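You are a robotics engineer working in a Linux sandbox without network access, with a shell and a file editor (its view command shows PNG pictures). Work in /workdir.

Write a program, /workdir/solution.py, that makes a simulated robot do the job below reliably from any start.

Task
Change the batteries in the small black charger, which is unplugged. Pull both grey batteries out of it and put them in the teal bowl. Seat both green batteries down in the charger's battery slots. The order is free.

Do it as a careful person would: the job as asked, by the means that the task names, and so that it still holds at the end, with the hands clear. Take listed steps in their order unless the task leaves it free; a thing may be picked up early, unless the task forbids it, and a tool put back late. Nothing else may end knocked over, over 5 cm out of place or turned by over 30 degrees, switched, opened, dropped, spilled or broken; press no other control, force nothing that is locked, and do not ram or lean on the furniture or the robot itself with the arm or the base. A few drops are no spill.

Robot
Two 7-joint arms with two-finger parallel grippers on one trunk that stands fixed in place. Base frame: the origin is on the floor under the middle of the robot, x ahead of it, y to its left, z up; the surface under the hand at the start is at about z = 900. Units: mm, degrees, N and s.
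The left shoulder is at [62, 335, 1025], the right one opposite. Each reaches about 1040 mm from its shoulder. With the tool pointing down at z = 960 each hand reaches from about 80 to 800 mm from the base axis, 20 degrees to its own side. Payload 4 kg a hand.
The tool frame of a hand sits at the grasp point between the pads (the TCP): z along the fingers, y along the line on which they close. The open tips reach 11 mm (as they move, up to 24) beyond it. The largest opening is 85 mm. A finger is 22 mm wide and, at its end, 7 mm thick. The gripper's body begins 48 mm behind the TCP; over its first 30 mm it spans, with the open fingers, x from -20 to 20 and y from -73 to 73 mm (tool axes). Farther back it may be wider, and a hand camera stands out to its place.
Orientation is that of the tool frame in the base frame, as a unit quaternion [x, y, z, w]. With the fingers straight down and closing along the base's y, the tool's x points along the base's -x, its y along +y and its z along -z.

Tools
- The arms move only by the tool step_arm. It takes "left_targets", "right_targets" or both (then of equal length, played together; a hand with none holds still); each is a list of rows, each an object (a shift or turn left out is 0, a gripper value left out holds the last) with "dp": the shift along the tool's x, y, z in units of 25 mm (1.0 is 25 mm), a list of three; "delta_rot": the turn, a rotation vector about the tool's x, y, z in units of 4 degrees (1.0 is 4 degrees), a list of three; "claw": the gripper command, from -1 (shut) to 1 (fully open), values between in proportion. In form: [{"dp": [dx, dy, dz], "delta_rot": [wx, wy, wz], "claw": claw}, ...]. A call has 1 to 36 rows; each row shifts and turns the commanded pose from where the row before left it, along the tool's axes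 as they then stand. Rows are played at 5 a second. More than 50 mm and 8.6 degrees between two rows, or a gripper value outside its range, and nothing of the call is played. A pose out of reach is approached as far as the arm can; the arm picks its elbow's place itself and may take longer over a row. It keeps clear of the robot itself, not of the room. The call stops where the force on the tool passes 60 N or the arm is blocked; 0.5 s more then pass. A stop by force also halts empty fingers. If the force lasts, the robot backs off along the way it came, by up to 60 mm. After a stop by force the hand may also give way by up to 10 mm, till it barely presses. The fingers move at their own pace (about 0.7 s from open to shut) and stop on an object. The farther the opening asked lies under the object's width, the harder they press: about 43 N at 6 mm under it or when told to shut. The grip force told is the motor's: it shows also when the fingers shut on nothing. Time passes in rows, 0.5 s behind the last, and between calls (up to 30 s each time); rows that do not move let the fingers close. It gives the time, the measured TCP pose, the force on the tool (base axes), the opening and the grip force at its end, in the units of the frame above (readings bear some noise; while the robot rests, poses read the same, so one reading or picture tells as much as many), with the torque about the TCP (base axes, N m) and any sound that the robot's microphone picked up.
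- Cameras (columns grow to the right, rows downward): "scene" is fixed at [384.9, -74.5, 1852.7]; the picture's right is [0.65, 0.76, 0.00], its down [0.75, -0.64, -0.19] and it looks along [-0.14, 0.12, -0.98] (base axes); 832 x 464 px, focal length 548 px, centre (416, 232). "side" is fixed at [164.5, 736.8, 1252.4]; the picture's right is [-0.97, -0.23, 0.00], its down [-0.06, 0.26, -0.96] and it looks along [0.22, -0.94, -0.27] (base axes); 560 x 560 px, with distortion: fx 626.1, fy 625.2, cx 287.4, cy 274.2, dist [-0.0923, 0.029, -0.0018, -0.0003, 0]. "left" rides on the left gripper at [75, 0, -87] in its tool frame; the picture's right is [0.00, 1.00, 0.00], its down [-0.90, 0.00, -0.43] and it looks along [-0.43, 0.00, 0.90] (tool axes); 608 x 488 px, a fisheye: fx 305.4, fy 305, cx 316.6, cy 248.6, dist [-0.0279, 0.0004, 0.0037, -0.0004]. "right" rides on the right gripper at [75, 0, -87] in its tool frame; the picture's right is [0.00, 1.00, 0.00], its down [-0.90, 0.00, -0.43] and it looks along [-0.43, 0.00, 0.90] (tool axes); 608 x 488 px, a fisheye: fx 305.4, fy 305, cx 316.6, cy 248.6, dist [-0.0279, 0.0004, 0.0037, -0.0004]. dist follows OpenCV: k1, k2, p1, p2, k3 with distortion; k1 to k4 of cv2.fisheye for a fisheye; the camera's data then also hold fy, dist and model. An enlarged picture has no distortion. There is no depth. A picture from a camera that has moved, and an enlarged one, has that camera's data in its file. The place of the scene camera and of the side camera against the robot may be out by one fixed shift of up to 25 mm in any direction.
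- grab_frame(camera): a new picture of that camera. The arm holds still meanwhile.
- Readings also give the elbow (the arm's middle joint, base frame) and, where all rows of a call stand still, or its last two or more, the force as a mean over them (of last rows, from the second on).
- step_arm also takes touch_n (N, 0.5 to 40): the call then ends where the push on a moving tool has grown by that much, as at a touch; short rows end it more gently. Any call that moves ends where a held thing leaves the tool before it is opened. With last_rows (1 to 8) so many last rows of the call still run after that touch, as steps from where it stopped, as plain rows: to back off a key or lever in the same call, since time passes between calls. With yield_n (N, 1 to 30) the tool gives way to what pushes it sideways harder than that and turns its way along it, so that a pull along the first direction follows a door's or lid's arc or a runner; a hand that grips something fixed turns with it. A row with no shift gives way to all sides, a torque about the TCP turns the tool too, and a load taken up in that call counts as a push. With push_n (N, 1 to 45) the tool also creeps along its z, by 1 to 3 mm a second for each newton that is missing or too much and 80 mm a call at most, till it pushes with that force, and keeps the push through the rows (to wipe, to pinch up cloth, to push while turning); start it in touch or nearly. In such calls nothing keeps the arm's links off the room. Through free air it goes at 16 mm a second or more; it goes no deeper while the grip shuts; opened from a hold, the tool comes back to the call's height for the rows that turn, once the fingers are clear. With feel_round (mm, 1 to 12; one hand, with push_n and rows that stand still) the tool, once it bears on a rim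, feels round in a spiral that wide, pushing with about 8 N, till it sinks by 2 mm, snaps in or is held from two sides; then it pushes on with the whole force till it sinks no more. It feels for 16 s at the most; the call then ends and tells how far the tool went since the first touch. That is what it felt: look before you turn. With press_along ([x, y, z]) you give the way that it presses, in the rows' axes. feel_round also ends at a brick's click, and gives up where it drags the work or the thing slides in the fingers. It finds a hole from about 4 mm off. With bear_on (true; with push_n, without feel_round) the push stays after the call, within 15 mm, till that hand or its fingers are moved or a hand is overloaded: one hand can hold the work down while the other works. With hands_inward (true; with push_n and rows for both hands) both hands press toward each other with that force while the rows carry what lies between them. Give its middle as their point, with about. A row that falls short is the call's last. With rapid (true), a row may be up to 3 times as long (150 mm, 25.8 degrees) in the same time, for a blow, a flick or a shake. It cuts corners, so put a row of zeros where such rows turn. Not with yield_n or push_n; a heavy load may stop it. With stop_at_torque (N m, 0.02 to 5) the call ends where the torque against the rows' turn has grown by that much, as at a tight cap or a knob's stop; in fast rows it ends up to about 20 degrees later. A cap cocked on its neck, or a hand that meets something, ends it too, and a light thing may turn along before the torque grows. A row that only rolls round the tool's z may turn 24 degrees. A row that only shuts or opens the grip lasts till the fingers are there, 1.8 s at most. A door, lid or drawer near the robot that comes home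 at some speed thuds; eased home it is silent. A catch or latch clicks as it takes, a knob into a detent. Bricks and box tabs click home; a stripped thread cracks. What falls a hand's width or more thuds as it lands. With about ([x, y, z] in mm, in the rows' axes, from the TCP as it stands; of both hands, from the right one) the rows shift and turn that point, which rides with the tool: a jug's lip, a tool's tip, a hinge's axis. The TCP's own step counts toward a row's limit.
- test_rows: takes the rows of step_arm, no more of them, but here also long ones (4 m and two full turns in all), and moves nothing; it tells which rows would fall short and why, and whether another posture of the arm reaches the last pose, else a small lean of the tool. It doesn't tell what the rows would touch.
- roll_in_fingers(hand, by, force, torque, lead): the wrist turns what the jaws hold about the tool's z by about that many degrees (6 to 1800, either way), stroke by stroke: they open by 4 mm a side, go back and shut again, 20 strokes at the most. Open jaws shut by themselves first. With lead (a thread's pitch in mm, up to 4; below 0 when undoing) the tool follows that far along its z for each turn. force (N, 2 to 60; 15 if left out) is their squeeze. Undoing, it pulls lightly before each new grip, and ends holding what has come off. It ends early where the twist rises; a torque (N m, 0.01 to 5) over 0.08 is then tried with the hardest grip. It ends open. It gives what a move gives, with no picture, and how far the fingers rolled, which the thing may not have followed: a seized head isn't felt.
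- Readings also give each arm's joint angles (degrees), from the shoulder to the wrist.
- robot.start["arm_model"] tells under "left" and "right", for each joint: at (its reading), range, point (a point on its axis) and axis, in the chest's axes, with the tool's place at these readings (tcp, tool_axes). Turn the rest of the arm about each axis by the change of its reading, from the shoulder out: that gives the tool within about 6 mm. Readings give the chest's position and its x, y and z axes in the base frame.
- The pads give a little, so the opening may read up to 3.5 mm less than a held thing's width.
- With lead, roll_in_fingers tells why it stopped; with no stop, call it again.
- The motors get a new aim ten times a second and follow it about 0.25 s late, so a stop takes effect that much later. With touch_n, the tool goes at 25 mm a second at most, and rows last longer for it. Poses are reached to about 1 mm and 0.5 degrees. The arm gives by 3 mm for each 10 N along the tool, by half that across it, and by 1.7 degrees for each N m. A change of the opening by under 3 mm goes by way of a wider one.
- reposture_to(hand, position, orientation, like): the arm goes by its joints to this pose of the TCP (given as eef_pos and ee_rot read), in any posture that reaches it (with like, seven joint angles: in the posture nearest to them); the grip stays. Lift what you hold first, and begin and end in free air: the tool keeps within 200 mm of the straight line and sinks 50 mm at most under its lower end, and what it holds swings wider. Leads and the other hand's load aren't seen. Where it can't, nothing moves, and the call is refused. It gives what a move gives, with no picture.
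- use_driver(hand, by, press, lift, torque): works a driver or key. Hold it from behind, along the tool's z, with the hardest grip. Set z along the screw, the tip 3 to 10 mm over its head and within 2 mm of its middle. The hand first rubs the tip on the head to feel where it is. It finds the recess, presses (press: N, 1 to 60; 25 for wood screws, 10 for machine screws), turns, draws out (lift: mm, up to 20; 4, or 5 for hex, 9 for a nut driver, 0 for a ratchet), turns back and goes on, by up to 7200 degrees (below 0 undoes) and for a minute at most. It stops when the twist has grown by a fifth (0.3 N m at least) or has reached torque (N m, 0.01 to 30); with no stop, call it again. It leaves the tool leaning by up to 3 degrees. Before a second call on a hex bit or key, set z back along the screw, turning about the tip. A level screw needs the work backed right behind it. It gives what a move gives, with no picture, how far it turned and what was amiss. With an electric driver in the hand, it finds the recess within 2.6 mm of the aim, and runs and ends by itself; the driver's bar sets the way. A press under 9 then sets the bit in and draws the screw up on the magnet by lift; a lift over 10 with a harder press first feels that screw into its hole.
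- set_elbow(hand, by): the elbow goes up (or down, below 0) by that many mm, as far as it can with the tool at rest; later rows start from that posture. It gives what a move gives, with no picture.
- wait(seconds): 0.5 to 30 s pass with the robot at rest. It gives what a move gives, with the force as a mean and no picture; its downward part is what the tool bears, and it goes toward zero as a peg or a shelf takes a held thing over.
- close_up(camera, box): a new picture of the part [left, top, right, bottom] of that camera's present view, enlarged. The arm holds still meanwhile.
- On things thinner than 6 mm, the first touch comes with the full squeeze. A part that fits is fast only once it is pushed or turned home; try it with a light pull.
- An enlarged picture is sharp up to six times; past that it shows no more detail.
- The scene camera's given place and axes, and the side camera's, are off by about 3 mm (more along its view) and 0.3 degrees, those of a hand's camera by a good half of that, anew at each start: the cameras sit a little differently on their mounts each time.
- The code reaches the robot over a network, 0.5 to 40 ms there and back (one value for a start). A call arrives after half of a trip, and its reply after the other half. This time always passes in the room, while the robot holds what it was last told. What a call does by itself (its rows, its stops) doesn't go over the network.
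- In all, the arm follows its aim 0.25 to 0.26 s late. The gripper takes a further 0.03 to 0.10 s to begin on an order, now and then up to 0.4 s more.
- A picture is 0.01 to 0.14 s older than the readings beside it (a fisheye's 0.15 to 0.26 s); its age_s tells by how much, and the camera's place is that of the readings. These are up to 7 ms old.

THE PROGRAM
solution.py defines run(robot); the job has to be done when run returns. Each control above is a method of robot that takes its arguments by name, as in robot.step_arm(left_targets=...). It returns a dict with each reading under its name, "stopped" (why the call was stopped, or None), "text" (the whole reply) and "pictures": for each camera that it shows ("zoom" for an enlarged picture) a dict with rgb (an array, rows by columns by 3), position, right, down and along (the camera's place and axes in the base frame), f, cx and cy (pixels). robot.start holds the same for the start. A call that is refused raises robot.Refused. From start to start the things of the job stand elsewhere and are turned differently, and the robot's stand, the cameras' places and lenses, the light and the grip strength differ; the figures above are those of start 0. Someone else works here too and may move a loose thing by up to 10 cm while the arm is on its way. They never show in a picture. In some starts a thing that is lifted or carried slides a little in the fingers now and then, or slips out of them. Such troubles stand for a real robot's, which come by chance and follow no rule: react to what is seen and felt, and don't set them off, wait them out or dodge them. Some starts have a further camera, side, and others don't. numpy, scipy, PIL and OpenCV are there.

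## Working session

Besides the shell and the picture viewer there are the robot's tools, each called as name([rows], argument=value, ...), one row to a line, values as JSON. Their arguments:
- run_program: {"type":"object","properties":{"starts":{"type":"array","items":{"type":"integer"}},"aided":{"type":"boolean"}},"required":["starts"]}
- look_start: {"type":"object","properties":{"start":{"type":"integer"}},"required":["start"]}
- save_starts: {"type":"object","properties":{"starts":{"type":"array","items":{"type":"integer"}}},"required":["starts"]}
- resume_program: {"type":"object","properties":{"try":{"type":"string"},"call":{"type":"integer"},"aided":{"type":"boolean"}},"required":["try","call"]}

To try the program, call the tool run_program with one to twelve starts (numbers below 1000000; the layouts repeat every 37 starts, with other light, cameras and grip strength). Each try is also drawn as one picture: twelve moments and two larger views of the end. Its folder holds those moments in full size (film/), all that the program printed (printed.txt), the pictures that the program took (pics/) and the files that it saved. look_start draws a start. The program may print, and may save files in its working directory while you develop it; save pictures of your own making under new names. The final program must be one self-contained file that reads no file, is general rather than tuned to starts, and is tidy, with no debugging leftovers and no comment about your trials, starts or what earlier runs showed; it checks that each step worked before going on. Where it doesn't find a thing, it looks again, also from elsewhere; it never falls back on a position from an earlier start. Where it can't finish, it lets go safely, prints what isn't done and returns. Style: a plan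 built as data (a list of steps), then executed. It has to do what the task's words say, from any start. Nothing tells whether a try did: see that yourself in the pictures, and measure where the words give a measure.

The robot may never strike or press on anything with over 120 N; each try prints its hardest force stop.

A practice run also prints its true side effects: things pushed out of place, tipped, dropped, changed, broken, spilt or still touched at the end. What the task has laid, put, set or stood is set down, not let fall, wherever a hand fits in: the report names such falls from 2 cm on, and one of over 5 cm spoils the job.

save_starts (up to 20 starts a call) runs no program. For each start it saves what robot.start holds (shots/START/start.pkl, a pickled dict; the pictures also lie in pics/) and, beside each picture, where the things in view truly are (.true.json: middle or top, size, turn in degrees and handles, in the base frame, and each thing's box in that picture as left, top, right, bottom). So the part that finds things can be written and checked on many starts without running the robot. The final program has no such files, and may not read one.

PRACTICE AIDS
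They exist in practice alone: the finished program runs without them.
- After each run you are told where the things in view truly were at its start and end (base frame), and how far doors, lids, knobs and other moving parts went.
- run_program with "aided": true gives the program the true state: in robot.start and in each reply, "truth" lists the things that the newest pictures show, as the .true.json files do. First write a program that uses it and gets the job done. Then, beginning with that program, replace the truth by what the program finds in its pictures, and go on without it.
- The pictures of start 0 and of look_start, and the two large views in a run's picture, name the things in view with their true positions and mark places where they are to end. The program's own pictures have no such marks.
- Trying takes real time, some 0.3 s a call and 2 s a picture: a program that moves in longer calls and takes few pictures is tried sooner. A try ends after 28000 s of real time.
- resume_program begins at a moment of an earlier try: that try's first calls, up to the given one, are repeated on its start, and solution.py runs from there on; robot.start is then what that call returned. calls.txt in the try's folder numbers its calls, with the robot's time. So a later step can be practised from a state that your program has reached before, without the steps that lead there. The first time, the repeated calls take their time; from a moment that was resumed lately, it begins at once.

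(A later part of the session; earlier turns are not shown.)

View /workdir/v/m1.png

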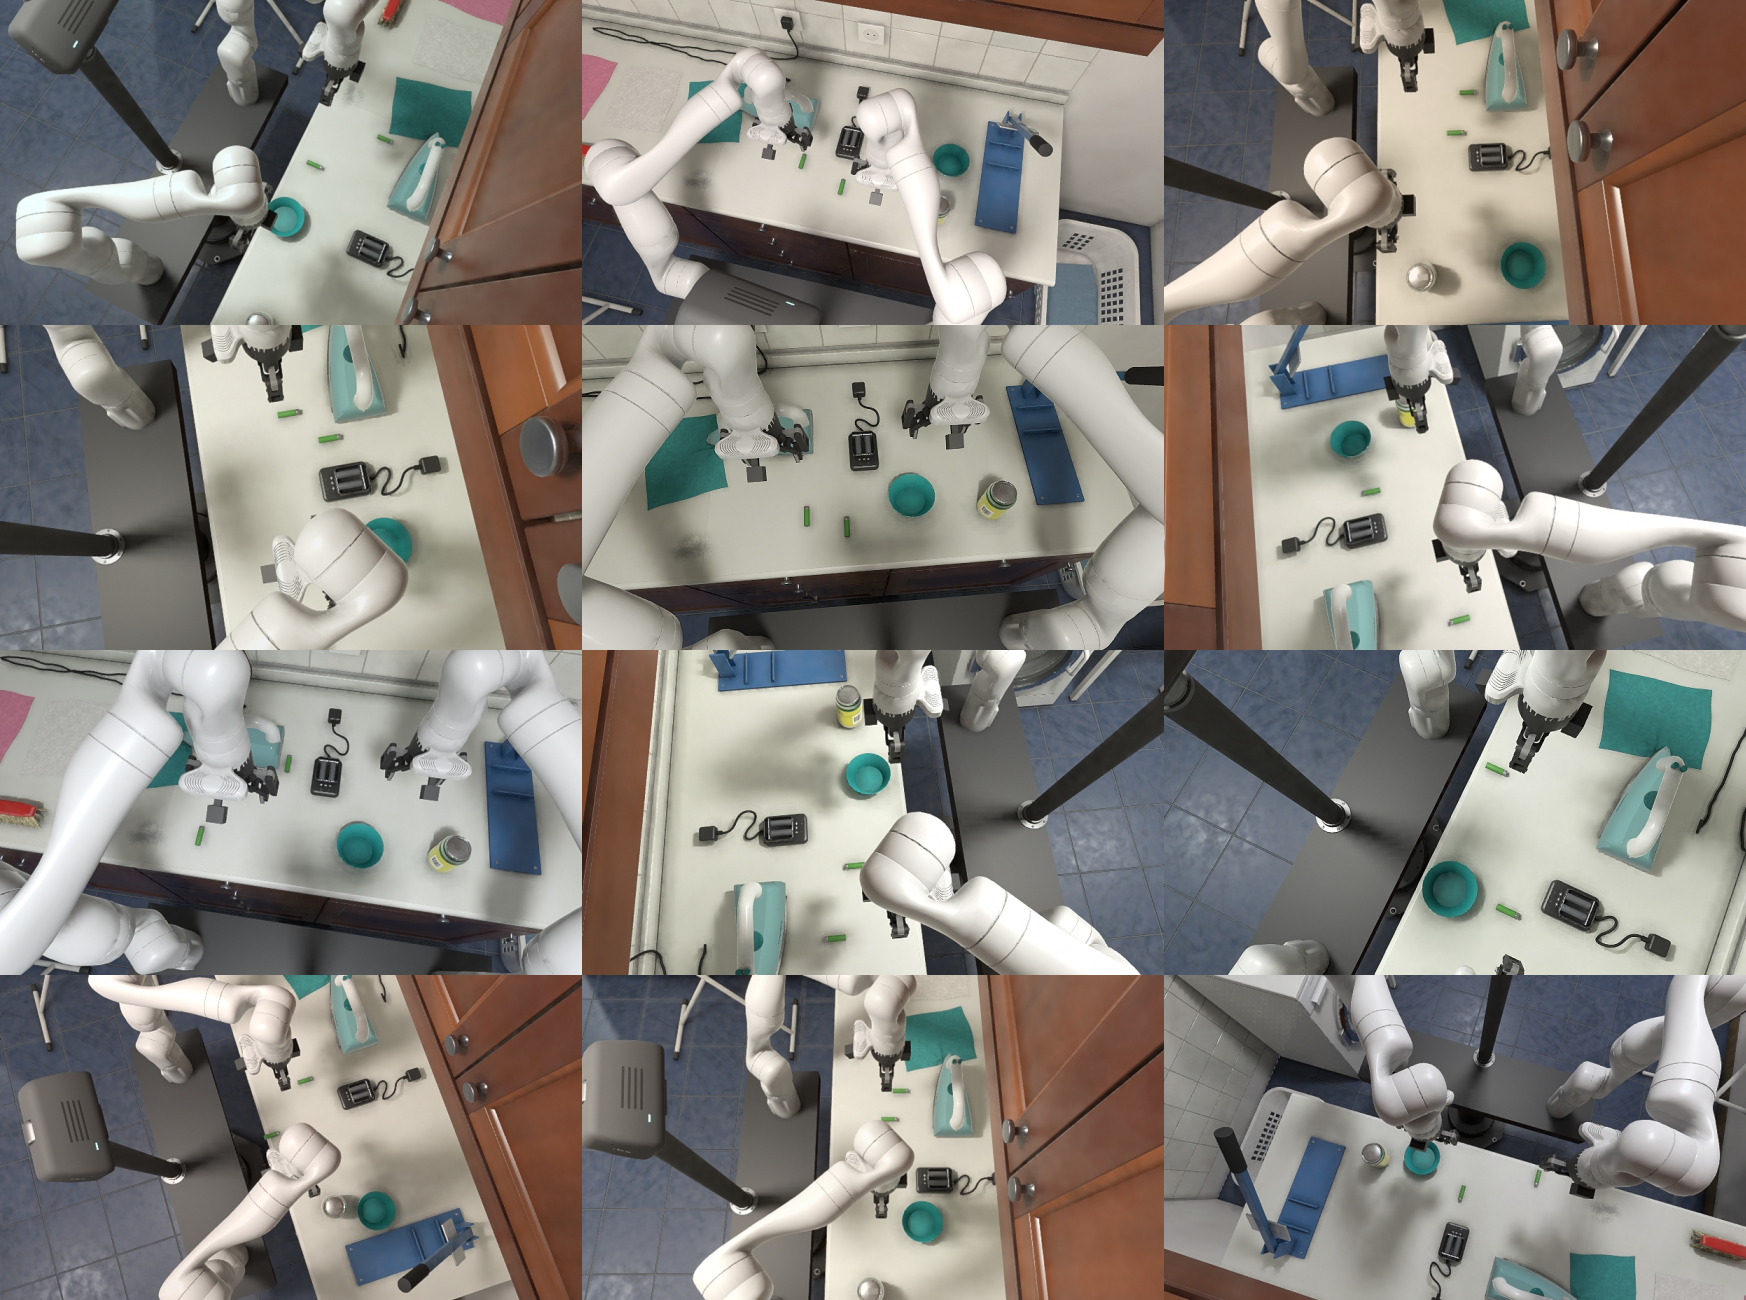

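View /workdir/v/m2.png

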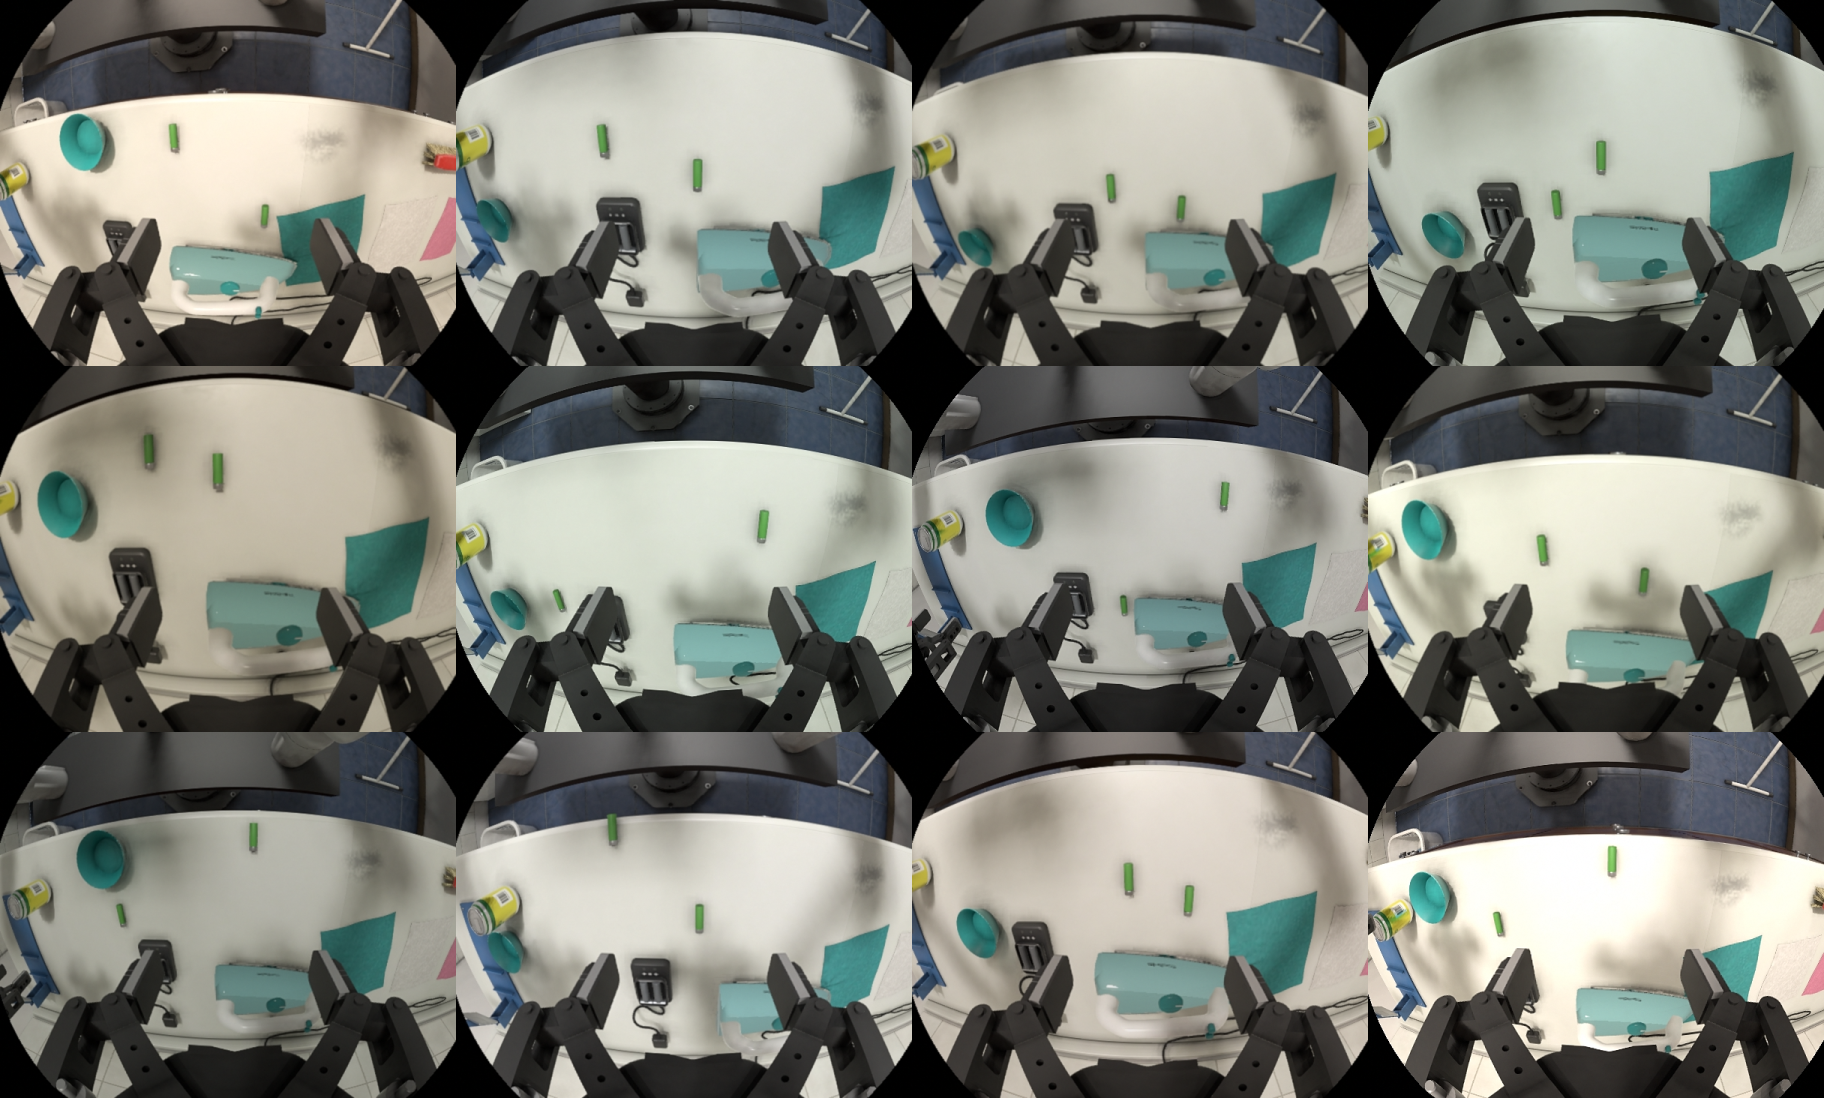

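```bash
cd /workdir; cat > lib0.py <<'E'
import numpy as np, cv2, pickle
from scipy.spatial.transform import Rotation as Rot
DOWN=np.diag([-1.,1.,-1.])
def Rz(a): return Rot.from_euler('z',a,degrees=True).as_matrix()
def Ry(a): return Rot.from_euler('y',a,degrees=True).as_matrix()
def Rx(a): return Rot.from_euler('x',a,degrees=True).as_matrix()
class Arm:
    def __init__(s,robot,side):
        s.r=robot;s.side=side;s.take(robot.start);s.p=s.mp.copy();s.R=s.mR.copy()
    def take(s,d):
        s.d=d;s.mp=np.array(d[s.side+'_eef_pos'],float);s.mR=Rot.from_quat(d[s.side+'_ee_rot']).as_matrix()
        s.f=np.array(d[s.side+'_force']);s.w=d[s.side+'_width'];s.tq=np.array(d[s.side+'_torque'])
    def rows(s,p,R,step,turn=8,claw=None):
        n=max(1,int(np.ceil(np.linalg.norm(p-s.p)/step)),int(np.ceil(np.degrees(Rot.from_matrix(s.R.T@R).magnitude())/turn)))
        rv=Rot.from_matrix(s.R.T@R).as_rotvec()/n; dp=(p-s.p)/n; Rc=s.R.copy(); out=[]
        for i in range(n):
            row={'dp':list(map(float,Rc.T@dp/25)),'delta_rot':list(map(float,np.degrees(rv)/4))}
            if claw is not None: row['claw']=claw
            out.append(row);Rc=Rc@Rot.from_rotvec(rv).as_matrix()
        return out
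    def go(s,p=None,R=None,step=40,claw=None,still=0,tag='',**k):
        p=s.p if p is None else np.array(p,float);R=s.R if R is None else R
        rows=s.rows(p,R,step,claw=claw)+[{} for _ in range(still)]
        for i in range(0,len(rows),36):
            d=s.r.step_arm(**{s.side+'_targets':rows[i:i+36]},**k);s.take(d)
            if d['stopped']: break
        if d['stopped']: s.p=s.mp.copy();s.R=s.mR.copy()
        else: s.p=p.copy();s.R=R.copy()
        print(tag,s.side,'t',d['time_s'],'cmd',np.round(p,1),'at',s.mp,'rot',np.round(np.degrees(Rot.from_matrix(s.mR@R.T).as_rotvec()),1),'F',s.f,'T',s.tq,'w',s.w,'g',d[s.side+'_grasp_force'],'stop',d['stopped'],d.get('sound',''))
        return d
def claw(w): return float(np.clip(w/85*2-1,-1,1))
def tr(d,name): return [t for t in d['truth'] if t['name']==name] if isinstance(d['truth'],list) else [t for t in d['truth']['things'] if t['name']==name]
E
cat > body.py <<'E'
def run(robot):
    print(robot.start.keys()); print(robot.start.get('truth'))
    L=Arm(robot,'left');Rr=Arm(robot,'right')
    d=Rr.go([400,-250,1150]); print(d['text']); print(d['pictures'].keys())
    c=np.array([587,30,932.])
    d=L.go([520,30,1100]); print(d['text'])
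    d=robot.grab_frame(camera='left'); print(d['text'])
    L.go([587,30,1000])
    d=robot.grab_frame(camera='left')
    d=robot.close_up(camera='left',box=[230,130,400,300]); print(d['text']); print({k:v for k,v in d['pictures']['zoom'].items() if k!='rgb'},d['pictures']['zoom']['rgb'].shape)
    L.go([650,30,980])
    d=robot.grab_frame(camera='left')
    d=robot.close_up(camera='left',box=[200,20,430,250])
    L.go([587,30,1000])
    L.go([587,50,975],Rz(-90)@DOWN)
    d=robot.grab_frame(camera='left')
    d=robot.close_up(camera='left',box=[200,130,430,360])
    d=robot.close_up(camera='side',box=[50,310,170,400])
E
cat lib0.py body.py > solution.py
```

```text
(no output)
```

run_program(starts=[0], aided=true)

```text
start 0: the program ran to its end; ended at 12 s after 14 calls; force stops 0; side effects: none; picture: runs/003_start0/film.png
truly, at the start (base frame, mm): spent battery middle [587.0, 18.0, 932.0], turned 90.0 degrees; teal baby bowl middle [340.0, -133.0, 921.0], turned -40.0 degrees; spent battery middle [587.0, 42.0, 932.0], turned 90.0 degrees; rechargeable battery middle [342.0, 225.0, 907.0], turned 90.0 degrees; battery charger bay top [587.0, 30.0, 921.0], turned -90.0 degrees; rechargeable battery middle [456.0, 219.0, 907.0], turned 90.0 degrees; empty drink can middle [400.0, -270.0, 957.0], turned 90.0 degrees; battery charger right contact spring middle [615.0, 17.0, 928.0], slid to 0.9 (shut 0.0, open 4.0); battery charger middle [580.0, 30.0, 916.0], turned -90.0 degrees; battery charger left contact spring middle [615.0, 43.0, 928.0], slid to 0.9 (shut 0.0, open 4.0); can crusher lever middle [588.0, -450.0, 1153.0], turned to 50.0 degrees (shut -8.0, open 50.0); battery charger cord middle [674.0, 14.0, 922.0];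 iron heat dial middle [640.0, 285.0, 979.0], turned to 0.0 degrees (shut 0.0, open 270.0); iron middle [640.0, 300.0, 976.0], turned -90.0 degrees; battery charger plug middle [760.0, 30.0, 921.0], turned -90.0 degrees; dog unit drawer middle [491.0, -321.0, 756.0], slid to 0.0 (shut 0.0, open 400.0)
truly, at the end (base frame, mm): spent battery middle [587.0, 18.0, 932.0], turned 90.0 degrees; teal baby bowl middle [340.0, -133.0, 921.0], turned -40.0 degrees; spent battery middle [587.0, 42.0, 932.0], turned 90.0 degrees; rechargeable battery middle [342.0, 225.0, 907.0], turned 90.0 degrees; battery charger bay top [587.0, 30.0, 921.0], turned -90.0 degrees; rechargeable battery middle [456.0, 219.0, 907.0], turned 90.0 degrees; battery charger left contact spring middle [615.0, 43.0, 928.0], slid to 0.9 (shut 0.0, open 4.0); battery charger right contact spring middle [615.0, 17.0, 928.0], slid to 0.9 (shut 0.0, open 4.0); battery charger middle [580.0, 30.0, 916.0], turned -90.0 degrees; battery charger cord middle [674.0, 14.0, 922.0]; battery charger plug middle [760.0, 30.0, 921.0], turned -90.0 degrees; empty drink can middle [400.0, -270.0, 957.0], turned 90.0 degrees; iron heat dial middle [640.0, 285.0, 979.0], turned to 0.0 degrees (shut 0.0, open 270.0); iron middle [640.0, 300.0, 976.0], turned -90.0 degrees; can crusher lever middle [588.0, -450.0, 1153.0], turned to 50.0 degrees (shut -8.0, open 50.0); nappy unit top drawer middle [492.0, 254.0, 758.0], slid to 0.0 (shut 0.0, open 400.0)
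truly, parts that move: battery charger right contact spring slides from 0 (shut) to 4 (open) mm: 0.9 at the start, 0.9 to 0.9 on the way, 0.9 at the end; battery charger left contact spring slides from 0 (shut) to 4 (open) mm: 0.9 at the start, 0.9 to 0.9 on the way, 0.9 at the end; can crusher lever turns from -8 (shut) to 50 (open) degrees: 50 at the start, 50 to 50 on the way, 50 at the end; iron heat dial turns from 0 (shut) to 270 (open) degrees: 0 at the start, 0 to 0 on the way, 0 at the end; dog unit drawer slides from 0 (shut) to 400 (open) mm: 0 at the start, 0 to 0 on the way, 0 at the end; nappy unit top drawer slides from 0 (shut) to 400 (open) mm: 0 at the start, 0 to 0 on the way, 0 at the end
op None 
time_s: 1.4
left_eef_pos: [332.9, 175.1, 1179.8]
left_ee_rot: [0.0, 1.0, 0.0, 0.0]
left_force: [0.4, -0.2, 0.3]
left_torque: [0.0, -0.01, -0.01]
left_width: 85.4
left_grasp_force: 0.1
left_joint angles: [26.7, 0.4, -2.6, 81.6, 0.0, 98.0, 150.7]
left_elbow: [64.0, 334.8, 1445.6]
right_eef_pos: [399.3, -249.0, 1150.5]
right_ee_rot: [0.001, 1.0, 0.001, 0.001]
right_force: [0.1, 1.1, 0.0]
right_torque: [0.02, 0.01, 0.01]
right_width: 85.1
right_grasp_force: 0.1
right_joint angles: [-8.0, 5.8, -24.0, 81.8, 2.3, 92.8, 164.1]
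right_elbow: [98.1, -340.9, 1445.4]
right joints allow a turn about the tool's z of: [340.0, -10.0]
chest position: [0.2, -0.1, 1024.7]
chest axes: [[1.0, -0.0001, 0.0], [0.0001, 1.0, 0.0], [0.0, 0.0, 1.0]]
dict_keys([])
 left t 3.3 cmd [ 520.   30. 1100.] at [ 521.6   30.7 1100.5] rot [0.1 0.1 0. ] F [ 0.5 -0.1  0.7] T [-0.01 -0.02 -0.02] w 85.4 g 0.1 stop None 
time_s: 3.3
left_eef_pos: [521.6, 30.7, 1100.5]
left_ee_rot: [0.0, 1.0, 0.001, -0.001]
left_force: [0.5, -0.1, 0.7]
left_torque: [-0.01, -0.02, -0.02]
left_width: 85.4
left_grasp_force: 0.1
left_joint angles: [31.0, 34.8, -4.3, 48.1, 2.5, 97.3, 145.8]
left_elbow: [270.0, 211.1, 1369.9]
right_eef_pos: [399.1, -249.0, 1150.7]
right_ee_rot: [0.0, 1.0, 0.0, 0.0]
right_force: [-0.4, 0.2, -0.1]
right_torque: [-0.02, -0.03, 0.0]
right_width: 85.1
right_grasp_force: 0.0
right_joint angles: [-7.9, 5.8, -24.0, 81.7, 2.4, 92.9, 164.1]
right_elbow: [98.1, -340.9, 1445.4]
left joints allow a turn about the tool's z of: [30.0, -350.0]
chest position: [0.1, -0.1, 1024.7]
chest axes: [[1.0, 0.0, 0.0001], [0.0, 1.0, 0.0], [-0.0001, 0.0, 1.0]]
taken
 left t 4.7 cmd [ 587.   30. 1000.] at [587.5  31.3 999.3] rot [0.  0.1 0. ] F [-0.2  0.3  0.2] T [ 0.01 -0.02 -0.02] w 85.4 g 0.0 stop None 
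3.27 times; it has an f, cx and cy of its own
{'position': array([ 513.2,   31. , 1087.3]), 'right': array([ 1.e-04,  1.e+00, -2.e-04]), 'down': array([0.9027, 0.    , 0.4302]), 'along': array([ 4.302e-01, -2.000e-04, -9.027e-01]), 'f': 999.9, 'cx': 309.8, 'cy': 428.6, 'age_s': 0.2} (608, 608, 3)
 left t 5.8 cmd [650.  30. 980.] at [650.1  30.1 978.4] rot [0.  0.1 0. ] F [ 0.  -0.2 -0.5] T [-0.01  0.01  0.  ] w 85.4 g 0.1 stop None 
 left t 7.6 cmd [ 587.   30. 1000.] at [587.8  29.6 999.1] rot [0. 0. 0.] F [ 0.3 -0.5  0.1] T [ 0.    0.02 -0.01] w 85.4 g 0.1 stop None 
 left t 11.4 cmd [587.  50. 975.] at [586.4  43.2 983.3] rot [-0.2 -0.1 31.1] F [ 1.3 -0.1  0.6] T [0.02 0.   0.02] w 85.4 g 0.2 stop None
```

```bash
cd /workdir; ls runs/003_start0 runs/003_start0/pics; cat runs/003_start0/calls.txt; head -c 1500 runs/003_start0/printed.txt
```

```text
runs/003_start0:
calls.txt
film
film.png
pics
printed.txt
solution.py

runs/003_start0/pics:
000_left.json
000_left.png
000_right.json
000_right.png
000_scene.json
000_scene.png
000_side.json
000_side.png
003_left.json
003_left.png
005_left.json
005_left.png
006_zoom.json
006_zoom.png
009_left.json
009_left.png
010_zoom.json
010_zoom.png
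014_left.json
014_left.png
015_zoom.json
015_zoom.png
016_zoom.json
016_zoom.png
1 1.4 s step_arm
2 3.3 s step_arm
3 3.3 s grab_frame
4 4.7 s step_arm
5 4.7 s grab_frame
6 4.7 s close_up
7 5.8 s step_arm
8 5.8 s grab_frame
9 5.9 s close_up
10 7.6 s step_arm
11 11.4 s step_arm
12 11.5 s grab_frame
13 11.5 s close_up
14 11.5 s close_up
dict_keys(['stopped', 'text', 'time_s', 'left_eef_pos', 'left_ee_rot', 'left_force', 'left_torque', 'left_width', 'left_grasp_force', 'left_joint angles', 'left_elbow', 'right_eef_pos', 'right_ee_rot', 'right_force', 'right_torque', 'right_width', 'right_grasp_force', 'right_joint angles', 'right_elbow', 'chest position', 'chest axes', 'truth', 'pictures', 'arm_model'])
[{'name': 'spent battery', 'centre': [587.0, 18.0, 932.0], 'size': [14.0, 50.0, 14.0], 'yaw': 90.0, 'tilt': 0, 'foot_top_z': [925.0, 939.0]}, {'name': 'teal baby bowl', 'centre': [340.0, -133.0, 921.0], 'size': [112.0, 112.0, 41.0], 'yaw': -40.0, 'tilt': 0, 'foot_top_z': [900.0, 941.0]}, {'name': 'spent battery', 'centre': [587.0, 42.0, 932.0], 'size': [14.0, 50.0, 14.0], 'yaw': 90.0, 'tilt': 0, 'foot_top_z': [925.0, 939.0]}, {'name': 'rechargeable battery', 'centre': [342.0, 225.0, 907.0], 'size': [14.0, 50.0, 14.0], 'yaw': 90.0, 'tilt': 0, 'foot_top_z': [900.0, 914.0]}, {'name': 'battery charger bay', 'top': [587.0, 30.0, 921.0], 'size': [50.0, 54.0], 'yaw': -90.0}, {'name': 'rechargeable battery', 'centre': [456.0, 219.0, 907.0], 'size': [14.0, 50.0, 14.0], 'yaw': 90.0, 'tilt': 0, 'foot_top_z': [900.0, 914.0]}, {'name': 'empty drink can', 'centre': [400.0, -270.0, 957.0], 'size': [66.0, 66.0, 115.0], 'yaw': 90.0, 'tilt': 0, 'foot_top_z': [900.0, 1015.0]}, {'name': 'battery charger right contact spring', 'centre': [615.0, 17.0, 928.0], 'moves': 'slides', 'axis': [1.0, 0.0,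 0.0], 'now': 0.9, 'shut_open': [0.0
```

View /workdir/runs/003_start0/pics/006_zoom.png

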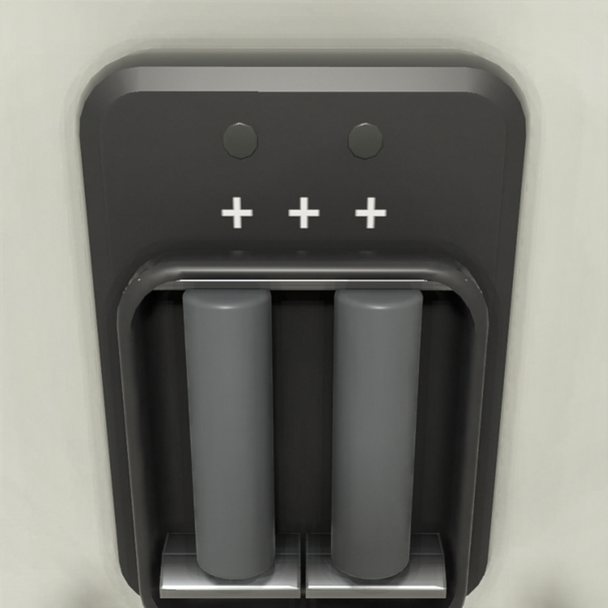

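View /workdir/runs/003_start0/pics/010_zoom.png

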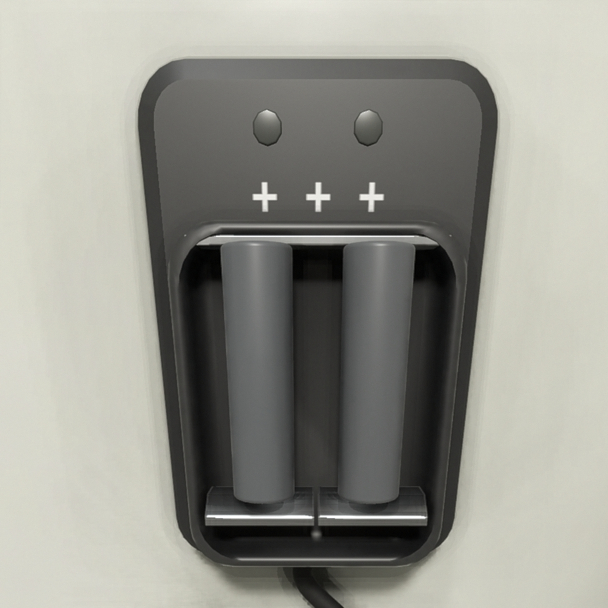

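View /workdir/runs/003_start0/pics/015_zoom.png

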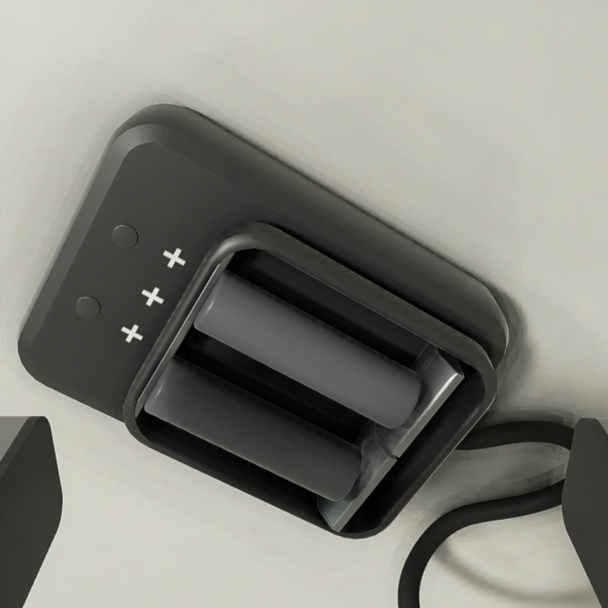

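View /workdir/runs/003_start0/pics/016_zoom.png

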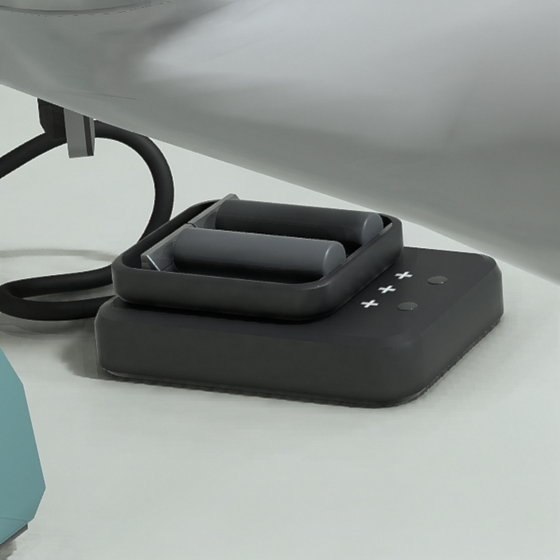

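View /workdir/runs/003_start0/film.png

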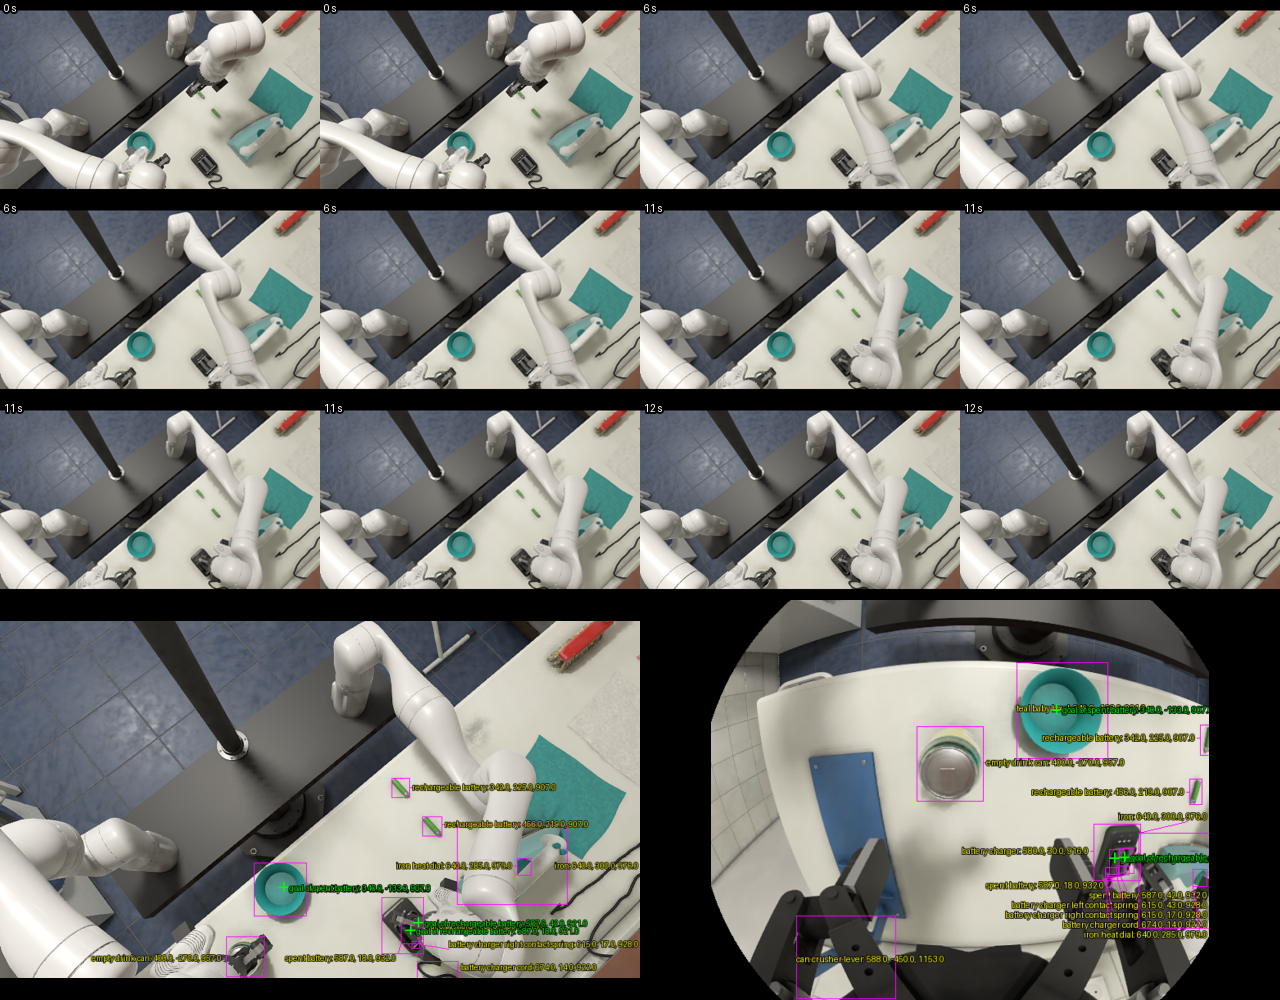

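```bash
cd /workdir; cat >> lib0.py <<'E'
def fine(A,p,R=None,n=2,tol=0.3,tag='fine'):
    p=np.array(p,float)
    for i in range(n):
        e=p-A.mp
        if np.abs(e).max()<tol: break
        A.go(A.p+e,tag=tag)
def show(d,names=('spent battery','rechargeable battery','battery charger','battery charger left contact spring','battery charger right contact spring')):
    print('   TRUTH',[(t['name'][-20:],t['centre'],t.get('yaw',t.get('now')),t.get('tilt')) for t in d['truth'] if t['name'] in names])
E
cat > body.py <<'E'
def run(robot):
    L=Arm(robot,'left');A=Arm(robot,'right')
    # green close look
    L.go([456+40,219,980]); d=robot.grab_frame(camera='left'); robot.close_up(camera='left',box=[250,120,380,250])
    L.go([420,219,960]); robot.close_up(camera='left',box=[250,200,380,330])
    L.go([380,300,1100])
    A.go([480,-100,1000],claw=claw(17))
    d=robot.grab_frame(camera='right')
    A.go([480,-100,935])
    A.go([480,-100,915],touch_n=3,step=2,tag='touch17')
    A.go([480,-100,940],claw=-1,still=3)
    d=robot.grab_frame(camera='right')
    A.go([480,-100,915],touch_n=3,step=2,tag='touch0')
    A.go([480,-100,990],claw=claw(17),still=3)
    A.go([587,18,990])
    A.go([587,18,968]);fine(A,[587,18,968],n=3)
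    d=robot.grab_frame(camera='right');robot.close_up(camera='right',box=[220,170,420,370])
    A.go(A.p+[0,0,-16],touch_n=4,step=2,tag='down')
    d=robot.close_up(camera='right',box=[220,170,420,370]);show(d)
    A.go(claw=-1,still=3,tag='grip')
    d=robot.close_up(camera='right',box=[220,170,420,370]);show(d)
    for i in range(8):
        d=A.go(A.p+[0,0,2],still=2,tag='pull');show(d)
    d=robot.close_up(camera='side',box=[50,290,170,400]);show(d)
    A.go(A.p+[0,0,20])
    d=robot.close_up(camera='right',box=[220,170,420,370]);show(d)
    d=robot.close_up(camera='side',box=[50,290,170,400]);show(d)
E
cat lib0.py body.py > solution.py
```

```text
(no output)
```

run_program(starts=[0], aided=true)

```text
start 0: the program ran to its end; ended at 33 s after 37 calls; force stops 0; side effects: spent battery1 is still touched; picture: runs/004_start0/film.png
truly, at the start (base frame, mm): spent battery middle [587.0, 18.0, 932.0], turned 90.0 degrees; teal baby bowl middle [340.0, -133.0, 921.0], turned -40.0 degrees; spent battery middle [587.0, 42.0, 932.0], turned 90.0 degrees; rechargeable battery middle [342.0, 225.0, 907.0], turned 90.0 degrees; battery charger bay top [587.0, 30.0, 921.0], turned -90.0 degrees; rechargeable battery middle [456.0, 219.0, 907.0], turned 90.0 degrees; empty drink can middle [400.0, -270.0, 957.0], turned 90.0 degrees; battery charger right contact spring middle [615.0, 17.0, 928.0], slid to 0.9 (shut 0.0, open 4.0); battery charger middle [580.0, 30.0, 916.0], turned -90.0 degrees; battery charger left contact spring middle [615.0, 43.0, 928.0], slid to 0.9 (shut 0.0, open 4.0); can crusher lever middle [588.0, -450.0, 1153.0], turned to 50.0 degrees (shut -8.0, open 50.0); battery charger cord middle [674.0, 14.0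, 922.0]; iron heat dial middle [640.0, 285.0, 979.0], turned to 0.0 degrees (shut 0.0, open 270.0); iron middle [640.0, 300.0, 976.0], turned -90.0 degrees; battery charger plug middle [760.0, 30.0, 921.0], turned -90.0 degrees; dog unit drawer middle [491.0, -321.0, 756.0], slid to 0.0 (shut 0.0, open 400.0)
truly, at the end (base frame, mm): spent battery middle [586.0, 19.0, 965.0], turned 90.0 degrees; teal baby bowl middle [340.0, -133.0, 921.0], turned -40.0 degrees; spent battery middle [585.0, 40.0, 931.0], turned 90.0 degrees; rechargeable battery middle [342.0, 225.0, 907.0], turned 90.0 degrees; battery charger bay top [585.0, 28.0, 921.0], turned -90.0 degrees; rechargeable battery middle [456.0, 219.0, 907.0], turned 90.0 degrees; battery charger right contact spring middle [612.0, 15.0, 928.0], slid to -0.0 (shut 0.0, open 4.0); battery charger left contact spring middle [613.0, 41.0, 928.0], slid to 0.9 (shut 0.0, open 4.0); battery charger middle [579.0, 28.0, 916.0], turned -90.0 degrees; battery charger cord middle [673.0, 12.0, 922.0]; battery charger plug middle [760.0, 30.0, 921.0], turned -87.0 degrees; iron heat dial middle [640.0, 285.0, 979.0], turned to 0.0 degrees (shut 0.0, open 270.0); iron middle [640.0, 300.0, 976.0], turned -90.0 degrees; nappy unit top drawer middle [492.0, 254.0, 758.0], slid to 0.0 (shut 0.0, open 400.0); empty drink can middle [400.0, -270.0, 957.0], turned 90.0 degrees; face flannel middle [604.0, 499.0, 901.0]
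truly, parts that move: battery charger right contact spring slides from 0 (shut) to 4 (open) mm: 0.9 at the start, -0 to 1 on the way, -0 at the end; battery charger left contact spring slides from 0 (shut) to 4 (open) mm: 0.9 at the start, 0.9 to 1 on the way, 0.9 at the end; can crusher lever turns from -8 (shut) to 50 (open) degrees: 50 at the start, 50 to 50 on the way, 50 at the end; iron heat dial turns from 0 (shut) to 270 (open) degrees: 0 at the start, 0 to 0 on the way, 0 at the end; dog unit drawer slides from 0 (shut) to 400 (open) mm: 0 at the start, 0 to 0 on the way, 0 at the end; nappy unit top drawer slides from 0 (shut) to 400 (open) mm: 0 at the start, 0 to 0 on the way, 0 at the end
], -90.0, 10), (' left contact spring', [614.0, 43.0, 932.0], 0.9, None)]
pull right t 31.5 cmd [587.6  18.5 969.1] at [587.9  18.7 968.6] rot [-0.  -0.1 -0. ] F [-0.1 -0.6 -1.4] T [0.01 0.02 0.  ] w 12.3 g 42.3 stop None 
   TRUTH [('spent battery', [587.0, 19.0, 943.0], 90.0, 4), ('spent battery', [587.0, 41.0, 936.0], 90.0, 9), ('rechargeable battery', [342.0, 225.0, 907.0], 90.0, 0), ('rechargeable battery', [456.0, 219.0, 907.0], 90.0, 0), ('right contact spring', [615.0, 16.0, 938.0], 1.0, None), ('battery charger', [581.0, 26.0, 923.0], -90.0, 12), (' left contact spring', [615.0, 42.0, 933.0], 0.9, None)]
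pull right t 32.6 cmd [587.6  18.5 971.1] at [587.9  19.  969.8] rot [0. 0. 0.] F [-0.4 -0.6 -1.7] T [0.04 0.01 0.01] w 12.3 g 42.7 stop None 
   TRUTH [('spent battery', [587.0, 19.0, 945.0], 90.0, 4), ('spent battery', [587.0, 41.0, 936.0], 90.0, 11), ('rechargeable battery', [342.0, 225.0, 907.0], 90.0, 0), ('rechargeable battery', [456.0, 219.0, 907.0], 90.0, 0), ('right contact spring', [615.0, 16.0, 939.0], 1.0, None), ('battery charger', [581.0, 26.0, 924.0], -90.0, 13), (' left contact spring', [615.0, 42.0, 933.0], 0.9, None)]
   TRUTH [('spent battery', [587.0, 19.0, 945.0], 90.0, 4), ('spent battery', [587.0, 41.0, 936.0], 90.0, 11), ('rechargeable battery', [342.0, 225.0, 907.0], 90.0, 0), ('rechargeable battery', [456.0, 219.0, 907.0], 90.0, 0), ('right contact spring', [615.0, 16.0, 939.0], 1.0, None), ('battery charger', [581.0, 26.0, 924.0], -90.0, 13), (' left contact spring', [615.0, 42.0, 933.0], 0.9, None)]
 right t 33.4 cmd [587.6  18.5 991.1] at [587.3  18.8 990.6] rot [0. 0. 0.] F [-0.1 -0.9 -2. ] T [ 0.01 -0.04  0.  ] w 12.3 g 42.9 stop None 
   TRUTH [('spent battery', [586.0, 19.0, 965.0], 90.0, 4), ('spent battery', [585.0, 40.0, 931.0], 90.0, 3), ('rechargeable battery', [342.0, 225.0, 907.0], 90.0, 0), ('rechargeable battery', [456.0, 219.0, 907.0], 90.0, 0), ('right contact spring', [612.0, 15.0, 928.0], -0.0, None), (' left contact spring', [613.0, 41.0, 928.0], 0.9, None), ('battery charger', [579.0, 28.0, 916.0], -90.0, 0)]
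   TRUTH [('spent battery', [586.0, 19.0, 965.0], 90.0, 4), ('spent battery', [585.0, 40.0, 931.0], 90.0, 3), ('rechargeable battery', [342.0, 225.0, 907.0], 90.0, 0), ('rechargeable battery', [456.0, 219.0, 907.0], 90.0, 0), ('right contact spring', [612.0, 15.0, 928.0], -0.0, None), (' left contact spring', [613.0, 41.0, 928.0], 0.9, None), ('battery charger', [579.0, 28.0, 916.0], -90.0, 0)]
```

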